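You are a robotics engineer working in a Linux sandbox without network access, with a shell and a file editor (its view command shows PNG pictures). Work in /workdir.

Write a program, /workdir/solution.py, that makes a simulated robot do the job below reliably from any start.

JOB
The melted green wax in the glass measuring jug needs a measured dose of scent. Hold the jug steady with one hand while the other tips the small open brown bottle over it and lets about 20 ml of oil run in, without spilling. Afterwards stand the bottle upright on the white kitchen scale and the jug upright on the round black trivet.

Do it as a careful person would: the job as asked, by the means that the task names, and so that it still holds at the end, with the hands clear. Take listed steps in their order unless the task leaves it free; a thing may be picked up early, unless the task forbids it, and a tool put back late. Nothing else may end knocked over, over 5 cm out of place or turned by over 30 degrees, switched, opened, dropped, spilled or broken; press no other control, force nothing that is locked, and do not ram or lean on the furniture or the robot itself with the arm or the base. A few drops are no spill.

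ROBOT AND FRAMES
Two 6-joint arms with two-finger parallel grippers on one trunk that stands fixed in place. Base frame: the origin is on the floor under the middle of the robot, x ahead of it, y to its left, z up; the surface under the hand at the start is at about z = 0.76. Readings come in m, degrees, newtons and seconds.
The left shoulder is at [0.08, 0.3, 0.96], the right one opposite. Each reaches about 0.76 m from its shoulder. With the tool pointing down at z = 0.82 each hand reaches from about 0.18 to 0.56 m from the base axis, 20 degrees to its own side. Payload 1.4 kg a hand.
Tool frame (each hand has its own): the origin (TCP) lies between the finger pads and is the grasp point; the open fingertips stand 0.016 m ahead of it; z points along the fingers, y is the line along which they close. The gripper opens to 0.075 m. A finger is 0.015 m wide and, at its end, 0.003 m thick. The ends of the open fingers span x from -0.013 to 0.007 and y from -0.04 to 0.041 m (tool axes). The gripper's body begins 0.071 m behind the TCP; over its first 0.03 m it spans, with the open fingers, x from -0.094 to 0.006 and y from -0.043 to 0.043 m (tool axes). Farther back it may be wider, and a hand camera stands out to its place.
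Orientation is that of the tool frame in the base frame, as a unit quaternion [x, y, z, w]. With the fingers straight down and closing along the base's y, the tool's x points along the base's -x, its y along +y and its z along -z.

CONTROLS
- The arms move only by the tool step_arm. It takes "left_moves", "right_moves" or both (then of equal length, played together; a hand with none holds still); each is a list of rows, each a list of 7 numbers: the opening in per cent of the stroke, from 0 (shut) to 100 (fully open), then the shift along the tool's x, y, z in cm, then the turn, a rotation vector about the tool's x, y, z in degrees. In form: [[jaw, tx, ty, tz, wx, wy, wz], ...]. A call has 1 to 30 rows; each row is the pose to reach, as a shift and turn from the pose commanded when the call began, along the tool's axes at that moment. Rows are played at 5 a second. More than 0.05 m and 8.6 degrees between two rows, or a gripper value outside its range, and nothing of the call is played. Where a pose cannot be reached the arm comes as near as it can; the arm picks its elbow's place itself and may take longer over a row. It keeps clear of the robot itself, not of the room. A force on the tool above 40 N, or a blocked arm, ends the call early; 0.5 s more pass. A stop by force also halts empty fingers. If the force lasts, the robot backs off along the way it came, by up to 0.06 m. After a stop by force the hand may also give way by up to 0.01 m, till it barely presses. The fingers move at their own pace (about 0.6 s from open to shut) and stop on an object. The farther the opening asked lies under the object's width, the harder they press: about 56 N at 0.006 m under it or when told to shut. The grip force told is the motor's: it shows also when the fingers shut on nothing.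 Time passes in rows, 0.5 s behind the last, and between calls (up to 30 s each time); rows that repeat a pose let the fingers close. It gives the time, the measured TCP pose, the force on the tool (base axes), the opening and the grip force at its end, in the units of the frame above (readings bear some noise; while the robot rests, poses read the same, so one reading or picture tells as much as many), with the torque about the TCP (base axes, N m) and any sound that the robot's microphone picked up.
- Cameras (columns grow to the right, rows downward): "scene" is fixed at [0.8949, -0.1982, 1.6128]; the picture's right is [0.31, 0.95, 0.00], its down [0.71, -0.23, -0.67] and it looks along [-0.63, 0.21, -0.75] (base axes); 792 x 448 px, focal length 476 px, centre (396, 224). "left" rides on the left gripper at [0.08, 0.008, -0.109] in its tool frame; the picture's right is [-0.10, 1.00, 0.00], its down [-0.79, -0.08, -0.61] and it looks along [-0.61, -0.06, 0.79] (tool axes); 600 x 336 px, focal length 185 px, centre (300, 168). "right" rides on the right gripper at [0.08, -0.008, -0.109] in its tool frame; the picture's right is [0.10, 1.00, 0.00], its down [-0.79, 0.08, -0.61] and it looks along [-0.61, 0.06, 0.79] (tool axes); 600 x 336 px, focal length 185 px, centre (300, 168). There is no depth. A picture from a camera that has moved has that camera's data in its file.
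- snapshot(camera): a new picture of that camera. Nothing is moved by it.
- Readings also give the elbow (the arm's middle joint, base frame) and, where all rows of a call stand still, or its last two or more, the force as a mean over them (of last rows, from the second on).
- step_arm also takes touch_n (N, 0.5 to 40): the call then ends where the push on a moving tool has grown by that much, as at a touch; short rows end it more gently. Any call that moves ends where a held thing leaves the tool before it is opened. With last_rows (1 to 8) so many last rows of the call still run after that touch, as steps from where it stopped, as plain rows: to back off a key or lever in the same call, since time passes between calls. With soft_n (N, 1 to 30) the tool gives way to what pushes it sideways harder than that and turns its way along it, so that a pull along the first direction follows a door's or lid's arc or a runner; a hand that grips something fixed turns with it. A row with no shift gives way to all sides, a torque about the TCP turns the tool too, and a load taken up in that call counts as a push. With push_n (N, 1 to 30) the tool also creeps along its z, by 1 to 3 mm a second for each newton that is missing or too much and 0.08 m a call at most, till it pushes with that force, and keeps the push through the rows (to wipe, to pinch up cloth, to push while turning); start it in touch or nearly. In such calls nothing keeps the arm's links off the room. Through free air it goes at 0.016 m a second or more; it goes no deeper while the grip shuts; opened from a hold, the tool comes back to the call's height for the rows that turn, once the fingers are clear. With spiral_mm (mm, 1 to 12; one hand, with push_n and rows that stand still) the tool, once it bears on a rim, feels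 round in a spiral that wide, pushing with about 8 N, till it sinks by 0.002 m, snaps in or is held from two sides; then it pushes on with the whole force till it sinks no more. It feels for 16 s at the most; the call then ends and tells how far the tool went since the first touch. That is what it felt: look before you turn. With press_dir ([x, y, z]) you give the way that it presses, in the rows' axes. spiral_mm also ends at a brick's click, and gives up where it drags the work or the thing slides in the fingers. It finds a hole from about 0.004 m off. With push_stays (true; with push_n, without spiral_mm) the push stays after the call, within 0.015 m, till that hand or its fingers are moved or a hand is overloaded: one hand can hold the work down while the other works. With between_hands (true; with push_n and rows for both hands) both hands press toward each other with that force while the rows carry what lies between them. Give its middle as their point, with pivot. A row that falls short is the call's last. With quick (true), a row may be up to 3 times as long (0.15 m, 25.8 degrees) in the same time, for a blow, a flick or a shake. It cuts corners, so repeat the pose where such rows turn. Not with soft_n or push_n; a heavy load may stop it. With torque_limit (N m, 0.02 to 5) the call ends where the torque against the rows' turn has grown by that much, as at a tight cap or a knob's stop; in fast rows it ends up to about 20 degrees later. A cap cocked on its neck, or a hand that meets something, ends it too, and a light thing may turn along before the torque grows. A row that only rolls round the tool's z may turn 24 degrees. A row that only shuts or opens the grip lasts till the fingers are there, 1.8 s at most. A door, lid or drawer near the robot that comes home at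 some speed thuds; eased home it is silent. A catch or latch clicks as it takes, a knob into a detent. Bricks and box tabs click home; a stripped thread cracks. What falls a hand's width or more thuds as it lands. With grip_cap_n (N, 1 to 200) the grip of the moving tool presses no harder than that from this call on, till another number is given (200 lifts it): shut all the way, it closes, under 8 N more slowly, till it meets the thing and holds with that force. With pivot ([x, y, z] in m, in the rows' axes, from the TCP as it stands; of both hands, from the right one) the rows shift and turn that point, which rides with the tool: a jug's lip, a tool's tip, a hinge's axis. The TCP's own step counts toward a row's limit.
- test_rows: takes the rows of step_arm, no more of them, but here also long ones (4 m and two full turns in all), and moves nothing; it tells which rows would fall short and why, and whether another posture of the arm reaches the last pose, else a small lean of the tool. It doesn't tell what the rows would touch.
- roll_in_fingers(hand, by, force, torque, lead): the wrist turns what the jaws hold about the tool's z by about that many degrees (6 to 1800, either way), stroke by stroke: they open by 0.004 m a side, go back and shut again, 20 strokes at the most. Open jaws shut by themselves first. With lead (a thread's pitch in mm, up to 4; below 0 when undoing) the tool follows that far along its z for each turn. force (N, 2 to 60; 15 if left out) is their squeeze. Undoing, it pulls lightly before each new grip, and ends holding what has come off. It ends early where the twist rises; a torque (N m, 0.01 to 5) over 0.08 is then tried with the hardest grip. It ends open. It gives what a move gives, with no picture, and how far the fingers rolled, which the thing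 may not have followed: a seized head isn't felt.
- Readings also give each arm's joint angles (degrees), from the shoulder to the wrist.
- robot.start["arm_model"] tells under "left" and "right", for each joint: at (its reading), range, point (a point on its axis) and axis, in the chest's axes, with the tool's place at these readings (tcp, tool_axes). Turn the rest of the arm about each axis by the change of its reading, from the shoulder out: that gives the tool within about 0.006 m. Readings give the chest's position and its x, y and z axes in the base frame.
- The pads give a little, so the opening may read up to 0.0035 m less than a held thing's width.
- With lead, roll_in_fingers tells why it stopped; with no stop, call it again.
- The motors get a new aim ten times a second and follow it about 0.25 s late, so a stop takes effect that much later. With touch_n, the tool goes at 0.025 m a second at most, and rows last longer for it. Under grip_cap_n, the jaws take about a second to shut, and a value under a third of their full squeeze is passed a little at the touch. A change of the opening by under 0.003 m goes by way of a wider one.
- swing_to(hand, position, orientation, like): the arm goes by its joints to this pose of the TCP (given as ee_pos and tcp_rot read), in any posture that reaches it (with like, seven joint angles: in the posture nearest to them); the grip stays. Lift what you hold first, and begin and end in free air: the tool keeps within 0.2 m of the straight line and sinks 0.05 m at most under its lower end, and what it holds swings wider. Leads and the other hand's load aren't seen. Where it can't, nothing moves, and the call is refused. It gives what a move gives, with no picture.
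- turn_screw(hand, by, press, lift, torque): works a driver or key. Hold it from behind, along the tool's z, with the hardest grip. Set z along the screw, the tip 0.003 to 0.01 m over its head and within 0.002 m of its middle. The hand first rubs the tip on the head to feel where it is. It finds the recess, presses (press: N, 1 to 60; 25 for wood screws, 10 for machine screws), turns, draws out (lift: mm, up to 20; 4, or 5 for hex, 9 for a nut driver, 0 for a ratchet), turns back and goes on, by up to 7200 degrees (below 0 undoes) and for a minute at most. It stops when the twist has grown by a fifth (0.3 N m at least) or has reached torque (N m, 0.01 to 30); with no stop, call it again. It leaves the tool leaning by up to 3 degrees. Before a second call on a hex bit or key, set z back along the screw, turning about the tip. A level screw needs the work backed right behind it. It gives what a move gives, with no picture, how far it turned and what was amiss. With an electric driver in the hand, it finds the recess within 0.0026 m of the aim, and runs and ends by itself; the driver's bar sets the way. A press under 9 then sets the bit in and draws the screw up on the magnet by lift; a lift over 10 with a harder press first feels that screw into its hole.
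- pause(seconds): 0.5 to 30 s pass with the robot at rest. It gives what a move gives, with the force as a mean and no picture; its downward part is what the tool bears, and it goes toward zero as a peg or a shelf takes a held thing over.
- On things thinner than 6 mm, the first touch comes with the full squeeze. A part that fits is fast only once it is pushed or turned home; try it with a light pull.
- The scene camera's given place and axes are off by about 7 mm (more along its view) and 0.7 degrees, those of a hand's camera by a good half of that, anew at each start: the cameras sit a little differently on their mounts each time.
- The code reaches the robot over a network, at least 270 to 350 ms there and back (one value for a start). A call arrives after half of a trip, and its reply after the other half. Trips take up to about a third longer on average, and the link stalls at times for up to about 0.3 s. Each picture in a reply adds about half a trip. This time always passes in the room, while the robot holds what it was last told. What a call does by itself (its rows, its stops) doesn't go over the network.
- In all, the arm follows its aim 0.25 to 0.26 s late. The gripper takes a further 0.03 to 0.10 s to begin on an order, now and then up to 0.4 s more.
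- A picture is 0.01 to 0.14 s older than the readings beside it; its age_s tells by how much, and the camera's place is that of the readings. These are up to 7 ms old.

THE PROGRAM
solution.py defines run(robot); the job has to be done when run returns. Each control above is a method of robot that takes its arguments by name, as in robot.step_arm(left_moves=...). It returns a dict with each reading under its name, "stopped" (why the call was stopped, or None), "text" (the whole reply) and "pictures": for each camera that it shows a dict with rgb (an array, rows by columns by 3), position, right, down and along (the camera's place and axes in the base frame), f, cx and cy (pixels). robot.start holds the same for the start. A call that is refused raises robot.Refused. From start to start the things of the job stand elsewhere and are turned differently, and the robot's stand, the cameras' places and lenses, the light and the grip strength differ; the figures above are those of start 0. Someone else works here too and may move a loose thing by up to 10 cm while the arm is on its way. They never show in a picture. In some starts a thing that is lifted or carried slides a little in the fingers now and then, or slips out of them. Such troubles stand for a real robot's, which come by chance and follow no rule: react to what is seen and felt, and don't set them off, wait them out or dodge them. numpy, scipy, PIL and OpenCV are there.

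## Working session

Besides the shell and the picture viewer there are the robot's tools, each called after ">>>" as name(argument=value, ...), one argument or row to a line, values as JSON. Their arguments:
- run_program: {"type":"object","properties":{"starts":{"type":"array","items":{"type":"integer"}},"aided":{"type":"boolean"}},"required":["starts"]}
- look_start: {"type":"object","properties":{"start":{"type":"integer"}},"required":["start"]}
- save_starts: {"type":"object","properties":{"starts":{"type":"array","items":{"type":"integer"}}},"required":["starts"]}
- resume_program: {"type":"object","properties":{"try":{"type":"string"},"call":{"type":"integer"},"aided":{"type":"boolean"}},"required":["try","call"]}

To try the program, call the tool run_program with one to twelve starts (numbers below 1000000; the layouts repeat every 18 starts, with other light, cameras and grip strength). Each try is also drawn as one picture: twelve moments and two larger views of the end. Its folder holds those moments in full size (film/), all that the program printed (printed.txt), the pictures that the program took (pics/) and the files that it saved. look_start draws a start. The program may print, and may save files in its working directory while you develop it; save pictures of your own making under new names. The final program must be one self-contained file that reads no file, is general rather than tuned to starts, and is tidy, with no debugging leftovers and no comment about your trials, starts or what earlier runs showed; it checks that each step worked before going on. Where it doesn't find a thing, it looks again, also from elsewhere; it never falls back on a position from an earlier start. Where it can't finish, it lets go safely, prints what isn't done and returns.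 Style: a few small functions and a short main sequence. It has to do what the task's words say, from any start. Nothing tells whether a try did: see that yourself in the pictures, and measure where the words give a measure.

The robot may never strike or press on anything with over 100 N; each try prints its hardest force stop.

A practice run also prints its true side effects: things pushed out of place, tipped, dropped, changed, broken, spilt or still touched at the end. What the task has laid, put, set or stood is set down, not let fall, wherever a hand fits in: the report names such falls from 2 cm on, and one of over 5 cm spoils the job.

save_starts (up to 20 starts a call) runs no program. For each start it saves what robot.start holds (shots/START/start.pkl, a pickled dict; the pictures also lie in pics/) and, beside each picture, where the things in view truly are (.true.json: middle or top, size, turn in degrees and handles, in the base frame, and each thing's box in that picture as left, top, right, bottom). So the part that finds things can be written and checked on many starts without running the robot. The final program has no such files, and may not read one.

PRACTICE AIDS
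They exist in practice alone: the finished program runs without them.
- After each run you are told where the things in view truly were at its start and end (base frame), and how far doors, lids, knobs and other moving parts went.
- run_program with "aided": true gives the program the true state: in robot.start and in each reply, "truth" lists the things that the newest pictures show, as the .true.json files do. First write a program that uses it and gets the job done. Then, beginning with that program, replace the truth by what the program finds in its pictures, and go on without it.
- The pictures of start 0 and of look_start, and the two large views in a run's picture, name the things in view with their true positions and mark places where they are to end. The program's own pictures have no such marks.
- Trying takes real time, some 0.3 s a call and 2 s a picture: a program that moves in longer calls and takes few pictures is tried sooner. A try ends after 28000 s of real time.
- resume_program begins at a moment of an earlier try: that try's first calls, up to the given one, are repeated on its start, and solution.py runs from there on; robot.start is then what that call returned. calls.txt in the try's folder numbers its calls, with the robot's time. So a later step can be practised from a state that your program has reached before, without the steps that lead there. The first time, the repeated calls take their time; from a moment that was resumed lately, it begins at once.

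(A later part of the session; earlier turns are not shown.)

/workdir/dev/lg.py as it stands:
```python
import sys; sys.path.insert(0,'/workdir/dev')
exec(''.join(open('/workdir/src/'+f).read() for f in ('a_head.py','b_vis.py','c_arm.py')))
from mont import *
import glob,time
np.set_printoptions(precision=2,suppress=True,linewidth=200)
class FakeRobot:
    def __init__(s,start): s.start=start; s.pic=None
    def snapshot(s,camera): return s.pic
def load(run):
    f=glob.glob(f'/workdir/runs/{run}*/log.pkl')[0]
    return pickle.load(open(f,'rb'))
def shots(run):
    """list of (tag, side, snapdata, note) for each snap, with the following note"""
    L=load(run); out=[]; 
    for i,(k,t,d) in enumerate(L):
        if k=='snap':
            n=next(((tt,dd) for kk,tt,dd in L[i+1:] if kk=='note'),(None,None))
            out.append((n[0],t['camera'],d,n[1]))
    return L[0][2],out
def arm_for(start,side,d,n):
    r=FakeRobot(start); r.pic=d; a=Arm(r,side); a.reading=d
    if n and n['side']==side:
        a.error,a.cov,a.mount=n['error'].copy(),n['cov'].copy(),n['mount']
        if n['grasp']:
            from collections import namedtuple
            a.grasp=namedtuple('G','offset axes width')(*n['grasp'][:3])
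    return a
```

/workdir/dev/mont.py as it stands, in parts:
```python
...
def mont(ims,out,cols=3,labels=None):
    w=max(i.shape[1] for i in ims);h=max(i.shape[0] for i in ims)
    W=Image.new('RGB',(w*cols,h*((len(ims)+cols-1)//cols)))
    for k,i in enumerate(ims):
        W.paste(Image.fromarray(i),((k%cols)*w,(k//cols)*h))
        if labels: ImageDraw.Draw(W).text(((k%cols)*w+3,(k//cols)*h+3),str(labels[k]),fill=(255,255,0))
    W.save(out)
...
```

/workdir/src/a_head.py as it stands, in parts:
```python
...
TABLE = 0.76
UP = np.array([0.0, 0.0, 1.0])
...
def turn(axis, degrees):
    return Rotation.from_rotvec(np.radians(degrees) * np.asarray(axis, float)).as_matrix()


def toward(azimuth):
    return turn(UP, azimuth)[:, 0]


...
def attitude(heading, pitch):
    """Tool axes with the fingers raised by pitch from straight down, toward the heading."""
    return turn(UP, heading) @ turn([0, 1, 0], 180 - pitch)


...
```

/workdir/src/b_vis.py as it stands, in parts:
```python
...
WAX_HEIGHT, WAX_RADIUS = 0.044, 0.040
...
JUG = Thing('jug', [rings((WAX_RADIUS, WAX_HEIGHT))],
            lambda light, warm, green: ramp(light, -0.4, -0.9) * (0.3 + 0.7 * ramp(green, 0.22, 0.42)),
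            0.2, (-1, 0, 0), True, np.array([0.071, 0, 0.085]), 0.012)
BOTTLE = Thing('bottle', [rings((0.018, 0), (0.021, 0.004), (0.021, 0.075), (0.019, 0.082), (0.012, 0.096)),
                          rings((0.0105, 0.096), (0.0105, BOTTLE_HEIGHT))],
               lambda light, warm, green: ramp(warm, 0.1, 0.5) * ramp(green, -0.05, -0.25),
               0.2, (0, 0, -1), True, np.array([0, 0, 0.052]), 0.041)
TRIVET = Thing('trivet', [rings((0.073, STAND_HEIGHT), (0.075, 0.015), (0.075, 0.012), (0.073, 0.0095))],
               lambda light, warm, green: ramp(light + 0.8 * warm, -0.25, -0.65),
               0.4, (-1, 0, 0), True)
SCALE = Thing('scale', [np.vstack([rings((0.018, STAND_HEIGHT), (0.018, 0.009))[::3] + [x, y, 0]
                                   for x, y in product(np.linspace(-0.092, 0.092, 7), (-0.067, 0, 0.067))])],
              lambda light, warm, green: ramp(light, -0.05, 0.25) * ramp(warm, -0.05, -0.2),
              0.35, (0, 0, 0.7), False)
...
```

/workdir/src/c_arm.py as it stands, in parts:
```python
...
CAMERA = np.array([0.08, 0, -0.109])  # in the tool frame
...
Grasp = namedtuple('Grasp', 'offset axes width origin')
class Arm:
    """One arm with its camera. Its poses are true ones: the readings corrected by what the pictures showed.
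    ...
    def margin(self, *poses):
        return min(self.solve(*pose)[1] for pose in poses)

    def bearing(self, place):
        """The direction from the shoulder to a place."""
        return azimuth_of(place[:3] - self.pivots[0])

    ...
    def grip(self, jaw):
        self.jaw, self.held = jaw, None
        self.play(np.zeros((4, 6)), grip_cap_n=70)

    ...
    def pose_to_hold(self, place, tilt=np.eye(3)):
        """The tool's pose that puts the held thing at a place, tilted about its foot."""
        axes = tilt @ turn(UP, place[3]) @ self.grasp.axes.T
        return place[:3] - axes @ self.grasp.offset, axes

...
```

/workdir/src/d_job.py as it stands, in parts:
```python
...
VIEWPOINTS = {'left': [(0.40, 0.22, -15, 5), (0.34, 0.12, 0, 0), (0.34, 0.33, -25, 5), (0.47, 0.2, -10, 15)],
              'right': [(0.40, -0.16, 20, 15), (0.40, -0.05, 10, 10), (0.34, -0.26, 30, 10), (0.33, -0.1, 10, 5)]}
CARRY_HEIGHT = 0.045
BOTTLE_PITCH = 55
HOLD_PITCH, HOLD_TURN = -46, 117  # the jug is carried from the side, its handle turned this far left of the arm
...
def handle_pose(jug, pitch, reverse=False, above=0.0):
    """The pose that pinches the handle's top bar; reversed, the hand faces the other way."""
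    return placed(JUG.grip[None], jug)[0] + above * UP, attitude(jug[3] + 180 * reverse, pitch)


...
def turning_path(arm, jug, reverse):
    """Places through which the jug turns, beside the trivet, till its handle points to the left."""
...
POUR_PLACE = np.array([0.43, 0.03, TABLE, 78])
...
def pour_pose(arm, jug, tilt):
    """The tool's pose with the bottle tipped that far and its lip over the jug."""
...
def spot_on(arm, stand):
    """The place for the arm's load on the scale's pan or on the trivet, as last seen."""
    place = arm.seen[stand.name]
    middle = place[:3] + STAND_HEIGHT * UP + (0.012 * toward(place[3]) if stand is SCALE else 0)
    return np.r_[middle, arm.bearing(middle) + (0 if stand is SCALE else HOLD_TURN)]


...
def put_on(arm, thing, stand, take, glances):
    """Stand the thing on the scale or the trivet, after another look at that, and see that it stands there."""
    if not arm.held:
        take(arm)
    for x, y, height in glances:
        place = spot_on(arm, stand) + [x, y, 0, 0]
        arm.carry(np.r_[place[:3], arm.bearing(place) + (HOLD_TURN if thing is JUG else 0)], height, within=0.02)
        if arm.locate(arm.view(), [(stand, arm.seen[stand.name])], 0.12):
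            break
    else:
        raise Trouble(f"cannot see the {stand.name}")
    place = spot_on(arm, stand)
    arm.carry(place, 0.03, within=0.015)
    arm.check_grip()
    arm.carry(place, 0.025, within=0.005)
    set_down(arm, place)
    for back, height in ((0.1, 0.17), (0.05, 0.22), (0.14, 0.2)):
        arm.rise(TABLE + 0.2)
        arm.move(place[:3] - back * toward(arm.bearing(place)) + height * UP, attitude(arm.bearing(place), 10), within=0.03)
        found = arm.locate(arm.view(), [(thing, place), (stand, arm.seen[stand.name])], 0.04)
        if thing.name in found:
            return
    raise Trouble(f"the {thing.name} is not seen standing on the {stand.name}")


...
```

```bash
cd /workdir; sed -i "s/('a_head.py','b_vis.py','c_arm.py')/('a_head.py','b_vis.py','c_arm.py','d_job.py')/; s/a.grasp=namedtuple.*/a.grasp=Grasp(*n['grasp']) if len(n['grasp'])==4 else Grasp(*n['grasp'],None); a.held={'jug':JUG,'bottle':BOTTLE}.get(n['held'])/" dev/lg.py; cat > dev/reach.py <<'E'
exec(open('/workdir/dev/lg.py').read())
start=load('009')[0][2]
L,R=(Arm(FakeRobot(start),s) for s in ('left','right'))
for a in (L,R): print(a.side,[round(a.margin((np.array([x,y,TABLE+.24]),attitude(h,p)))) for x,y,h,p in VIEWPOINTS[a.side]])
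def grasp(a,thing,pitch):
    ax=attitude(0,pitch); a.held=thing; a.grasp=Grasp(-thing.grip@ax,ax.T,0,None)
grasp(L,JUG,HOLD_PITCH); grasp(R,BOTTLE,BOTTLE_PITCH)
m=lambda a,*p:int(max(-9,a.margin(*p)))
jug=POUR_PLACE+[0,0,CARRY_HEIGHT,0]
print('pour',m(L,L.pose_to_hold(jug)),[m(R,pour_pose(R,jug,t)) for t in (0,15,30,45,60,75,80,85,88)])
Ls=pickle.load(open('/workdir/dev/layouts.pkl','rb'))
for k in range(18):
    o=Ls[k]; L.seen=R.seen=o; jug=o['jug']; out=[]
    for swing,distance in [(-30, 0.24), (35, 0.24), (0, 0.21), (-60, 0.26), (70, 0.26)]:
        P=[(jug[:3] + WAX_HEIGHT * UP - axes @ (distance * turn([0, 1, 0], -22)[:, 2] + CAMERA), axes,p) for p in range(-16,41,8) for axes in [attitude(L.bearing(jug)+swing,p)]]
        b=max(P,key=lambda p:min(8,L.margin(p[:2]))); out.append('%d/%d'%(b[2],m(L,b[:2])))
    hold=m(L,handle_pose(jug, HOLD_PITCH), handle_pose(jug, HOLD_PITCH, above=0.07))
    st=[m(L,handle_pose(jug,*s,.07),*[handle_pose(p,*s) for p in turning_path(L,jug,s[1])[::3]]) for s in [(10, False), (20, False), (27, True), (27, False), (35, True)]]
    g=turning_path(L,jug,False)[-1]
    gl=[]
    for a,stand,G in ((R,SCALE,[(-0.1, 0, 0.1), (-0.14, 0.05, 0.06), (-0.06, -0.06, 0.13)]),(L,TRIVET,[(0, 0.1, 0.03), (-0.06, 0.05, 0.04), (0, -0.05, 0.04)])):
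        s=spot_on(a,stand); r=[]
        for x,y,h in G+[(0,0,0),(0,0,.03)]:
            p=s+[x,y,h,0]; p[3]=a.bearing(p)+(HOLD_TURN if a is L else 0); r.append(m(a,a.pose_to_hold(p)))
        r+=['v']+[m(a,(s[:3]-b*toward(a.bearing(s))+h*UP,attitude(a.bearing(s),10))) for b,h in ((0.1, 0.17), (0.05, 0.22), (0.14, 0.2))]
        gl.append(' '.join(map(str,r)))
    b=o['bottle']; ax=attitude(R.bearing(b),55)
    print(k,' '.join(out),'| hold',hold,st,m(L,handle_pose(g,HOLD_PITCH),handle_pose(g,HOLD_PITCH,above=.07)),'|',' | '.join(gl),'| b',[m(R,(b[:3]+BOTTLE.grip-g*ax[:,2]+u*UP,ax)) for g,u in ((.13,.06),(.13,0),(0,0))])
E
python3 dev/reach.py
```

```text
left [8, 4, 11, 14]
right [20, 3, 16, 9]
pour 32 [33, 40, 46, 50, 46, 40, 37, 35, 33]
0 -8/15 -8/15 -8/19 -16/9 -16/12 | hold -9 [21, 15, -9, 11, -9] 24 | 20 9 30 26 28 v 28 15 21 | 36 33 31 35 35 v 28 14 22 | b [46, 38, 62]
1 0/16 0/16 0/19 0/14 -8/9 | hold 33 [8, 3, 32, 0, 29] 25 | 36 23 50 50 52 v 23 2 20 | 31 33 23 26 26 v 20 -9 17 | b [27, 17, 34]
2 0/15 0/16 0/19 0/13 -8/8 | hold 3 [-9, -9, 33, -9, 30] 25 | 26 14 40 37 39 v 27 11 21 | 31 33 23 25 25 v 19 -9 17 | b [39, 31, 53]
3 8/18 8/17 8/22 8/10 8/8 | hold -9 [-9, 13, -9, 9, -9] 24 | 36 23 50 50 52 v 23 2 20 | 31 33 23 26 26 v 20 -9 17 | b [33, 24, 43]
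4 0/12 0/12 0/15 0/10 0/11 | hold -9 [17, 13, 6, 9, 0] 24 | 26 14 40 37 39 v 27 11 21 | 36 35 26 29 29 v 24 5 20 | b [45, 38, 61]
5 0/16 0/16 0/19 0/14 -8/9 | hold -2 [19, 14, 10, 10, 5] 25 | 20 9 30 26 28 v 28 15 21 | 37 35 27 31 31 v 26 8 21 | b [46, 39, 62]
6 8/14 8/13 8/18 16/15 16/10 | hold -9 [-7, 6, -9, 9, -9] 24 | 36 23 50 50 52 v 23 2 20 | 30 32 23 25 25 v 19 -9 17 | b [29, 19, 37]
7 0/11 0/11 0/14 0/10 0/11 | hold 26 [5, 0, 33, -3, 31] 24 | 26 14 40 37 39 v 27 11 21 | 35 35 26 29 29 v 24 5 20 | b [25, 15, 32]
8 8/16 8/15 8/20 8/8 16/11 | hold -9 [-9, -9, 34, -9, 31] 24 | 36 25 49 51 52 v 23 1 19 | 34 36 26 29 29 v 24 4 20 | b [54, 47, 68]
9 8/22 8/21 0/9 8/15 8/13 | hold -2 [-9, -9, 35, -9, 31] 24 | 29 19 39 40 42 v 26 10 21 | 37 35 29 32 32 v 26 10 21 | b [64, 57, 68]
10 -8/11 -8/12 -8/14 -8/13 -16/9 | hold -9 [21, 15, -9, 10, -9] 24 | 20 9 30 26 28 v 28 15 21 | 36 33 32 37 37 v 28 14 22 | b [45, 38, 61]
11 0/13 0/13 0/16 0/11 0/12 | hold 29 [15, 10, 26, 6, 27] 24 | 27 16 39 38 40 v 27 11 21 | 32 35 25 27 27 v 22 0 19 | b [25, 15, 31]
12 8/20 8/19 8/24 8/13 8/10 | hold -9 [-9, 13, -9, 9, -9] 24 | 27 16 39 38 40 v 27 11 21 | 37 35 27 31 31 v 25 8 21 | b [55, 48, 68]
13 0/8 0/9 0/11 0/8 0/8 | hold -9 [-9, 13, -9, 9, -9] 24 | 29 19 39 40 42 v 26 10 21 | 37 34 31 34 34 v 27 13 22 | b [46, 39, 62]
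14 -8/9 -8/9 -8/11 -8/11 -8/13 | hold -9 [20, 14, -9, 10, -9] 25 | 27 16 39 38 40 v 27 11 21 | 32 36 25 28 28 v 22 0 19 | b [28, 18, 36]
15 0/13 0/13 0/16 0/11 0/12 | hold -9 [15, 13, -9, 9, -9] 24 | 29 19 39 40 42 v 26 10 21 | 37 33 32 36 36 v 28 14 22 | b [46, 38, 62]
16 -8/8 -8/9 -8/11 -8/11 -8/13 | hold -9 [20, 14, -9, 10, -9] 25 | 27 16 39 38 40 v 27 11 21 | 37 34 31 34 34 v 27 13 22 | b [54, 46, 67]
17 0/18 0/18 0/21 -8/8 -8/11 | hold -9 [19, 14, -9, 10, -9] 25 | 36 25 49 51 52 v 23 1 19 | 28 32 24 25 25 v 19 -9 17 | b [29, 19, 37]
```

```bash
cd /workdir; python3 - <<'E'
p='/workdir/src/d_job.py'; s=open(p).read()
s=s.replace("((0.1, 0.17), (0.05, 0.22), (0.14, 0.2))","((0.08, 0.18), (0.04, 0.18), (0.14, 0.2))").replace("attitude(arm.bearing(place), 10), within=0.03)","attitude(arm.bearing(place), 12), within=0.03)")
open(p,'w').write(s)
E
cat src/*.py > solution.py
```

```text
(no output)
```

>>> run_program(
  starts=[44,47],
  aided=true,
)

```text
start 44: the program ran to its end; ended at 305 s after 151 calls; force stops 0; side effects: jug tipped; spilled 167 ml or g; something was spilt; picture: runs/012_start44/film.png
truly, at the start (base frame, m): glass measuring jug middle [0.506, 0.228, 0.809], turned 5.0 degrees; fragrance oil bottle middle [0.565, -0.051, 0.816], turned -102.0 degrees; kitchen scale pan top [0.548, -0.25, 0.778], turned -90.0 degrees; trivet top [0.426, -0.002, 0.778], turned -14.0 degrees; kitchen scale tare button middle [0.444, -0.305, 0.779], slid to -0.0 (shut 0.0, open 0.002); lid middle [0.48, -0.4, 0.768], turned -90.0 degrees; kitchen scale middle [0.53, -0.25, 0.769], turned -90.0 degrees; candle lighter middle [0.395, -0.62, 0.774], turned -90.0 degrees; lighter button middle [0.395, -0.593, 0.79], slid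 to -0.0 (shut 0.0, open 0.004); trivet middle [0.426, -0.002, 0.769], turned -14.0 degrees; sponge middle [0.475, -0.63, 0.776]; spoon rest middle [0.725, -0.42, 0.774], turned -6.0 degrees; craft stick middle [0.72, 0.485, 0.761], turned -92.0 degrees; craft stick middle [0.732, 0.474, 0.761], turned -91.0 degrees; spoon middle [0.47, 0.67, 0.769], turned 5.0 degrees; craft stick middle [0.747, 0.491, 0.761], turned -90.0 degrees
truly, at the end (base frame, m): glass measuring jug middle [0.518, 0.19, 0.796], turned -55.0 degrees; fragrance oil bottle middle [0.576, -0.047, 0.816], turned -103.0 degrees; kitchen scale pan top [0.548, -0.25, 0.778], turned -90.0 degrees; trivet top [0.426, -0.002, 0.778], turned -14.0 degrees; trivet middle [0.426, -0.002, 0.769], turned -14.0 degrees; kitchen scale middle [0.53, -0.25, 0.769], turned -90.0 degrees; candle wick middle [0.718, -0.016, 0.828]; kitchen scale tare button middle [0.444, -0.305, 0.779], slid to -0.0 (shut 0.0, open 0.002); wicked paper cup middle [0.746, -0.008, 0.804], turned -50.0 degrees; wicked paper cup middle [0.817, -0.099, 0.804], turned -65.0 degrees; wicked paper cup middle [0.787, 0.084, 0.804], turned -10.0 degrees; polka dot tray middle [0.803, 0.021, 0.78], turned -112.0 degrees; candle wick middle [0.847, -0.096, 0.842]; lid middle [0.48, -0.4, 0.768], turned -90.0 degrees; wicked paper cup middle [0.833, -0.009, 0.804], turned 35.0 degrees; candle wick middle [0.848, 0.019, 0.84]
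truly, parts that move: kitchen scale tare button slides from 0 (shut) to 2 (open) mm: -0 at the start, -0 to -0 on the way, -0 at the end; lighter button slides from 0 (shut) to 4 (open) mm: -0 at the start, -0 to -0 on the way, -0 at the end
Trouble: the jug slipped in the fingers
Trouble: cannot see the jug and the trivet
Trouble: cannot see the jug and the trivet
Trouble: cannot see the jug and the trivet
Trouble: cannot see the jug and the trivet
Trouble: cannot see the jug and the trivet
Trouble: cannot see the jug and the trivet
Not done: dose the wax; stand the bottle on the scale; stand the jug on the trivet

start 47: the program ran to its end; ended at 235 s after 144 calls; force stops 0; side effects: none; picture: runs/012_start47/film.png
truly, at the start (base frame, m): glass measuring jug middle [0.453, 0.213, 0.809], turned -81.0 degrees; fragrance oil bottle middle [0.424, -0.11, 0.816], turned -116.0 degrees; kitchen scale pan top [0.498, -0.25, 0.778], turned -90.0 degrees; trivet top [0.461, 0.021, 0.778], turned -6.0 degrees; kitchen scale tare button middle [0.394, -0.305, 0.779], slid to -0.0 (shut 0.0, open 0.002); kitchen scale middle [0.48, -0.25, 0.769], turned -90.0 degrees; lid middle [0.43, -0.4, 0.768], turned -90.0 degrees; candle lighter middle [0.345, -0.62, 0.774], turned -90.0 degrees; trivet middle [0.461, 0.021, 0.769], turned -6.0 degrees; lighter button middle [0.345, -0.593, 0.79], slid to -0.0 (shut 0.0, open 0.004); spoon rest middle [0.675, -0.42, 0.774], turned -6.0 degrees; sponge middle [0.425, -0.63, 0.776]; craft stick middle [0.67, 0.485, 0.761], turned -92.0 degrees; craft stick middle [0.682, 0.474, 0.761], turned -91.0 degrees; craft stick middle [0.697, 0.491, 0.761], turned -90.0 degrees; craft stick middle [0.712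, 0.469, 0.761], turned -88.0 degrees
truly, at the end (base frame, m): glass measuring jug middle [0.47, 0.033, 0.827], turned -97.0 degrees; fragrance oil bottle middle [0.551, -0.253, 0.834], turned -134.0 degrees; kitchen scale pan top [0.498, -0.25, 0.778], turned -90.0 degrees; trivet top [0.461, 0.021, 0.778], turned -6.0 degrees; kitchen scale middle [0.48, -0.25, 0.769], turned -90.0 degrees; kitchen scale tare button middle [0.394, -0.305, 0.779], slid to -0.0 (shut 0.0, open 0.002); trivet middle [0.461, 0.021, 0.769], turned -6.0 degrees; lid middle [0.43, -0.4, 0.768], turned -90.0 degrees; candle wick middle [0.668, -0.016, 0.828]; spoon rest middle [0.675, -0.42, 0.774], turned -6.0 degrees; wicked paper cup middle [0.696, -0.008, 0.804], turned -50.0 degrees; wicked paper cup middle [0.767, -0.099, 0.804], turned -65.0 degrees; wicked paper cup middle [0.737, 0.084, 0.804], turned -10.0 degrees; candle lighter middle [0.345, -0.62, 0.774], turned -90.0 degrees; candle wick middle [0.797, -0.096, 0.842]; lighter button middle [0.345, -0.593, 0.79], slid to -0.0 (shut 0.0, open 0.004)
truly, parts that move: kitchen scale tare button slides from 0 (shut) to 2 (open) mm: -0 at the start, -0 to -0 on the way, -0 at the end; lighter button slides from 0 (shut) to 4 (open) mm: -0 at the start, -0 to -0 on the way, -0 at the end
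```

```bash
cd /workdir; head -24 runs/012_start44/notes.txt; echo; cat runs/012_start47/notes.txt
```

```text
  4.6 #1 r survey       w75.0  | bottle z0 off [-8. -7.  1.] t0 | scale z0 off [-4. -7.  0.] t0 | trivet z0 off [-8. -8.  0.] t0
 14.5 #2 r take_bottle  w75.0  | bottle z0 off [-2. -1.  1.] t0
 17.8 #3 r take_bottle  w75.0  | bottle z0 off [-3.  2.  1.] t0
 20.9 #4 r take_bottle  w75.0  | bottle z0 off [-5.  2.  1.] t0
 23.9 #5 r take_bottle  w75.0  | bottle z0 off [-5.  3.  1.] t0
 27.1 #5 r take         w41.0 F53 tcp [ 1.  0. 52.] | bottle z-0 off [-5.  3.  0.] t0
 31.8 #6 r grip/take_bottle w41.0 tilt 0.8 | bottle z42 off [-7.  2.  1.] t1
 41.3 #8 l survey       w75.0  | jug z0 off [-4. -2.  0.] t0 az+175 | trivet z0 off [-12.   2.   0.] t0
 47.4 #9 l find_jug     w75.0  | jug z0 off [-3.  2.  0.] t0 az+175
 52.7 #10 l find_jug     w75.0  | jug z0 off [-4.  3.  0.] t0 az+175
 52.7 #10 l HANDLE       w75.0  | jug z0 off [-4.  3.  0.] t0 az-2
 58.4 #11 l take_handle  w75.0  | jug z0 off [-3.  1.  0.] t0 az-2
 61.9 #12 l take_handle  w75.0 
 65.6 #13 l take_handle  w75.0 
 68.2 #13 l take         w12.2 F53 tcp [72.  0. 84.] | jug z0 off [-3. -0.  0.] t0 az-2
 81.4 #14 l release      w12.2 Fz 2.1 | jug z3 off [-2.  2. -0.] t3 az-2
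 98.2 #15 l take_handle  w74.7  | jug z0 off [-2.  3.  0.] t0 az-4
102.3 #16 l take_handle  w74.7  | jug z0 off [-3.  3.  0.] t0 az-2
105.2 #17 l take_handle  w74.7  | jug z0 off [-3.  4.  0.] t0 az-2
108.2 #17 l take         w12.3 F53 tcp [72.  0. 83.] | jug z-0 off [-3.  4. -0.] t0 az-2
112.7 #18 l grip/take_jug w12.3 tilt 2.5 | jug z38 off [-4.  4.  1.] t3 az-1
119.6 #19 l release      w0.0 Fz 0.2 | jug z101 off [ -78. -150.  114.] t82 az-45
132.5 #20 l survey       w74.6  | trivet z0 off [-8.  3.  0.] t0
138.3 #21 l survey       w74.6  | trivet z0 off [-11.   3.   0.] t0 | scale z0 off [-9. -7.  0.] t0

  4.3 #1 r survey       w74.9  | bottle z0 off [-7. -6.  1.] t0 | scale z0 off [-4. -5.  0.] t0 | trivet z0 off [-10.  -5.   0.] t0
 13.8 #2 r take_bottle  w74.9  | bottle z0 off [-3. -3.  1.] t0
 17.1 #3 r take_bottle  w74.9  | bottle z0 off [-2. -2.  1.] t0
 20.3 #4 r take_bottle  w74.9  | bottle z0 off [-3. -1.  1.] t0
 24.6 #5 r take_bottle  w74.9  | bottle z0 off [-2.  0.  1.] t0
 27.4 #5 r take         w40.6 F51 tcp [ 2.  0. 54.] | bottle z0 off [-1. -1.  1.] t0
 31.7 #6 r grip/take_bottle w40.6 tilt 0.5 | bottle z44 off [-2. -1.  1.] t1
 40.1 #8 l survey       w74.9  | jug z0 off [ 3. -8.  0.] t0 az-99 | trivet z0 off [-12.  -8.   0.] t0
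 46.4 #9 l find_jug     w74.9  | jug z0 off [ 7. -6.  0.] t0 az-99
 51.7 #10 l find_jug     w74.9  | jug z0 off [ 6. -4.  0.] t0 az-99
 51.7 #10 l HANDLE       w74.9  | jug z0 off [ 6. -4.  0.] t0 az-6
 59.7 #11 l take_handle  w74.9  | jug z0 off [ 2. -2.  0.] t0 az-8
 62.9 #12 l take_handle  w74.9  | jug z0 off [ 1. -2.  0.] t0 az-4
 65.5 #13 l take_handle  w74.9  | jug z0 off [-1. -3.  0.] t0 az-4
 68.5 #13 l take         w12.0 F52 tcp [70.  0. 84.] | jug z0 off [-3. -3.  0.] t0 az-4
 72.9 #14 l grip/take_jug w12.0 tilt 2.1 | jug z38 off [-4. -3.  2.] t2 az-2
 79.9 #15 l grip/dose    w12.0 tilt 0.7 | jug z49 off [-0. -7.  1.] t1 az-2
 82.8 #16 r grip/dose    w40.2 tilt 1.7 | bottle z56 off [ 2. -2.  1.] t2
 98.3 #17 r dose         w40.2 
 99.8 #18 r grip/dose    w40.2 tilt 43.2 | bottle z144 off [ 22. -28.  18.] t43
106.9 #19 l grip/find_brim w12.0 tilt 0.4 btilt 74.14 (74.0) | jug z44 off [-0. -7.  1.] t0 az-2
110.0 #20 l grip/find_brim w12.0 tilt 0.4 btilt 76.39 (76.0) | jug z44 off [-1. -7.  1.] t0 az-2
112.9 #21 l grip/find_brim w12.0 tilt 0.3 btilt 76.66 (77.0) | jug z44 off [ 0. -7.  2.] t0 az-2
115.8 #22 l grip/find_brim w12.0 tilt 0.3 btilt 77.21 (77.0) | jug z44 off [ 0. -7.  2.] t0 az-2
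118.8 #23 l grip/find_brim w12.0 tilt 0.4 btilt 77.42 (77.0) | jug z44 off [ 0. -7.  2.] t0 az-2
121.7 #24 l grip/find_brim w12.0 tilt 0.4 btilt 78.37 (78.0) | jug z44 off [ 0. -7.  2.] t0 az-2
124.7 #25 l grip/find_brim w12.0 tilt 0.4 btilt 78.53 (78.0) | jug z44 off [ 0. -7.  2.] t1 az-2
127.6 #26 l grip/find_brim w12.0 tilt 0.4 btilt 79.33 (79.0) | jug z44 off [ 0. -7.  2.] t1 az-2
BRIM 78.93
130.6 #27 l grip/dose    w12.0 tilt 0.5 btilt 80.15 (80.0) | jug z44 off [-0. -7.  2.] t1 az-2
133.6 #28 l grip/dose    w12.0 tilt 0.5 btilt 81.44 (81.0) | jug z44 off [-0. -7.  2.] t1 az-2
136.5 #29 l grip/dose    w12.0 tilt 0.5 btilt 82.55 (83.0) | jug z44 off [-0. -7.  2.] t1 az-2
139.5 #30 l grip/dose    w12.0 tilt 0.5 btilt 83.62 (84.0) | jug z44 off [-0. -7.  2.] t1 az-2
142.5 #31 l grip/dose    w12.0 tilt 0.5 btilt 84.18 (84.0) | jug z43 off [-0. -7.  1.] t1 az-2
145.5 #32 l grip/dose    w12.0 tilt 4.6 btilt 85.01 (85.0) | jug z50 off [  2. -11.   8.] t1 az-2
168.3 #33 r put_on       w40.1  | scale z0 off [49. -3.  0.] t0
174.2 #34 r grip/put_on  w40.1 tilt 0.6 | bottle z51 off [ 6. -1.  2.] t1
187.8 #35 r release      w40.1 Fz 3.0 | bottle z19 off [9. 0. 1.] t3
199.3 #36 r put_on       w75.2  | bottle z18 off [ 2. -2.  1.] t0 | scale z0 off [ 2. -2.  0.] t0
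203.3 #37 l put_on       w12.0 
206.2 #38 l put_on       w12.0  | trivet z0 off [ 3. -9.  0.] t0
211.0 #39 l grip/put_on  w12.0 tilt 0.5 | jug z55 off [ 6. -8.  1.] t5 az-1
221.9 #40 l release      w12.0 Fz -1.5 | jug z22 off [  7. -10.   1.] t4 az-1
234.7 #41 l put_on       w74.9  | jug z18 off [  4. -10.   0.] t0 az-2 | trivet z0 off [ 2. -8.  0.] t0
```

View /workdir/runs/012_start44/film.png

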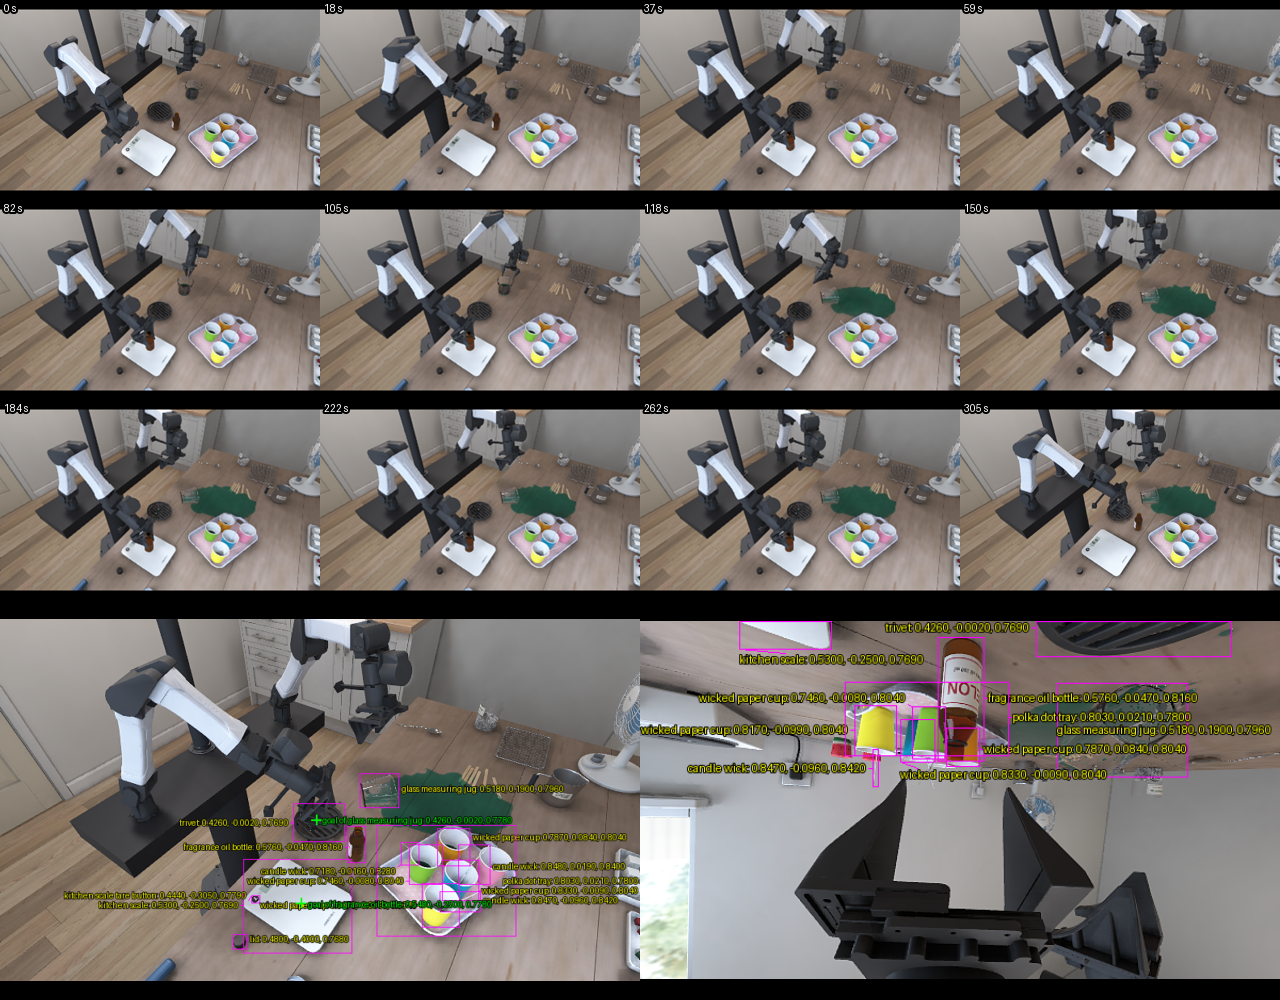

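```bash
cd /workdir; cat > dev/steps.py <<'E'
exec(open('/workdir/dev/lg.py').read())
run,t0,t1=sys.argv[1],float(sys.argv[2]),float(sys.argv[3])
for k,t,d in load(run):
    if k=='step' and t0<=d['time_s']<=t1:
        side='left' if 'left_moves' in t else 'right'; m=np.array(t[side+'_moves'])
        extra=[l for l in d['text'].split('\n') if not l.startswith(('left_','right_','time_s','chest','left joints','right joints'))]
        print(d['time_s'],side[0],len(m),m[-1],d[side+'_ee_pos'],'w',d[side+'_grip_width'],d[side+'_grasp_force'],'F',d[side+'_force'],'T',d[side+'_wrist_torque'],d['stopped'],extra)
E
python3 dev/steps.py 012_start44 105 120; python3 - <<'E'
exec(open('/workdir/dev/lg.py').read())
start,S=shots('012_start44')
mont([S[i][2]['pictures']['left']['rgb'][:240] for i in (17,18,19)]+[shots('012_start47')[1][i][2]['pictures'][c]['rgb'][:240] for i,c in ((17,'right'),(33,'right'),(36,'right'),(37,'left'),(38,'left'))],'/tmp/m.png',2)
E
```

```text
105.2 l 5 [100.    -2.94  -0.13   2.73  -0.42   0.25   0.14] [0.4496, 0.3107, 0.8477] w 0.0747 0.0 F [-0.1, -1.3, 2.8] T [-0.04, 0.06, 0.03] None []
108.2 l 4 [0. 0. 0. 0. 0. 0. 0.] [0.4486, 0.311, 0.8452] w 0.0123 53.0 F [0.2, 0.3, 1.5] T [0.1, 0.06, -0.01] None []
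110.0 l 5 [ 0.    3.25  0.18 -3.07  0.31  0.01 -0.15] [0.4385, 0.3143, 0.8575] w 0.0123 53.6 F [-0.1, 0.3, -7.3] T [0.2, -0.03, 0.06] None []
111.7 l 4 [ 0.    2.63 -0.65 -2.05  2.35  3.73  0.88] [0.4463, 0.315, 0.8864] w 0.0123 53.6 F [6.7, 3.3, -6.9] T [0.48, 0.26, -0.01] None []
112.7 l 1 [0. 0. 0. 0. 0. 0. 0.] [0.4463, 0.315, 0.8862] w 0.0123 52.9 F [1.8, 0.1, -6.9] T [0.36, 0.15, -0.02] None []
118.3 l 18 [  0.    15.1    4.54  14.62 -16.95   1.14  18.04] [0.4617, 0.0997, 0.9403] w 0.0 40.9 F [-0.4, -0.3, 0.2] T [0.02, 0.0, 0.04] stopped in row 18 (left hand): the held thing left the tool; the commanded pose is now the measured one ['stopped in row 18 (left hand): the held thing left the tool; the commanded pose is now the measured one']
119.6 r 2 [ 0.   -0.   -0.61 -0.11  0.92  0.39 -1.23] [0.5398, -0.2534, 0.8435] w 0.0409 52.3 F [1.2, 0.5, -2.0] T [0.05, 0.01, 0.0] None []
```

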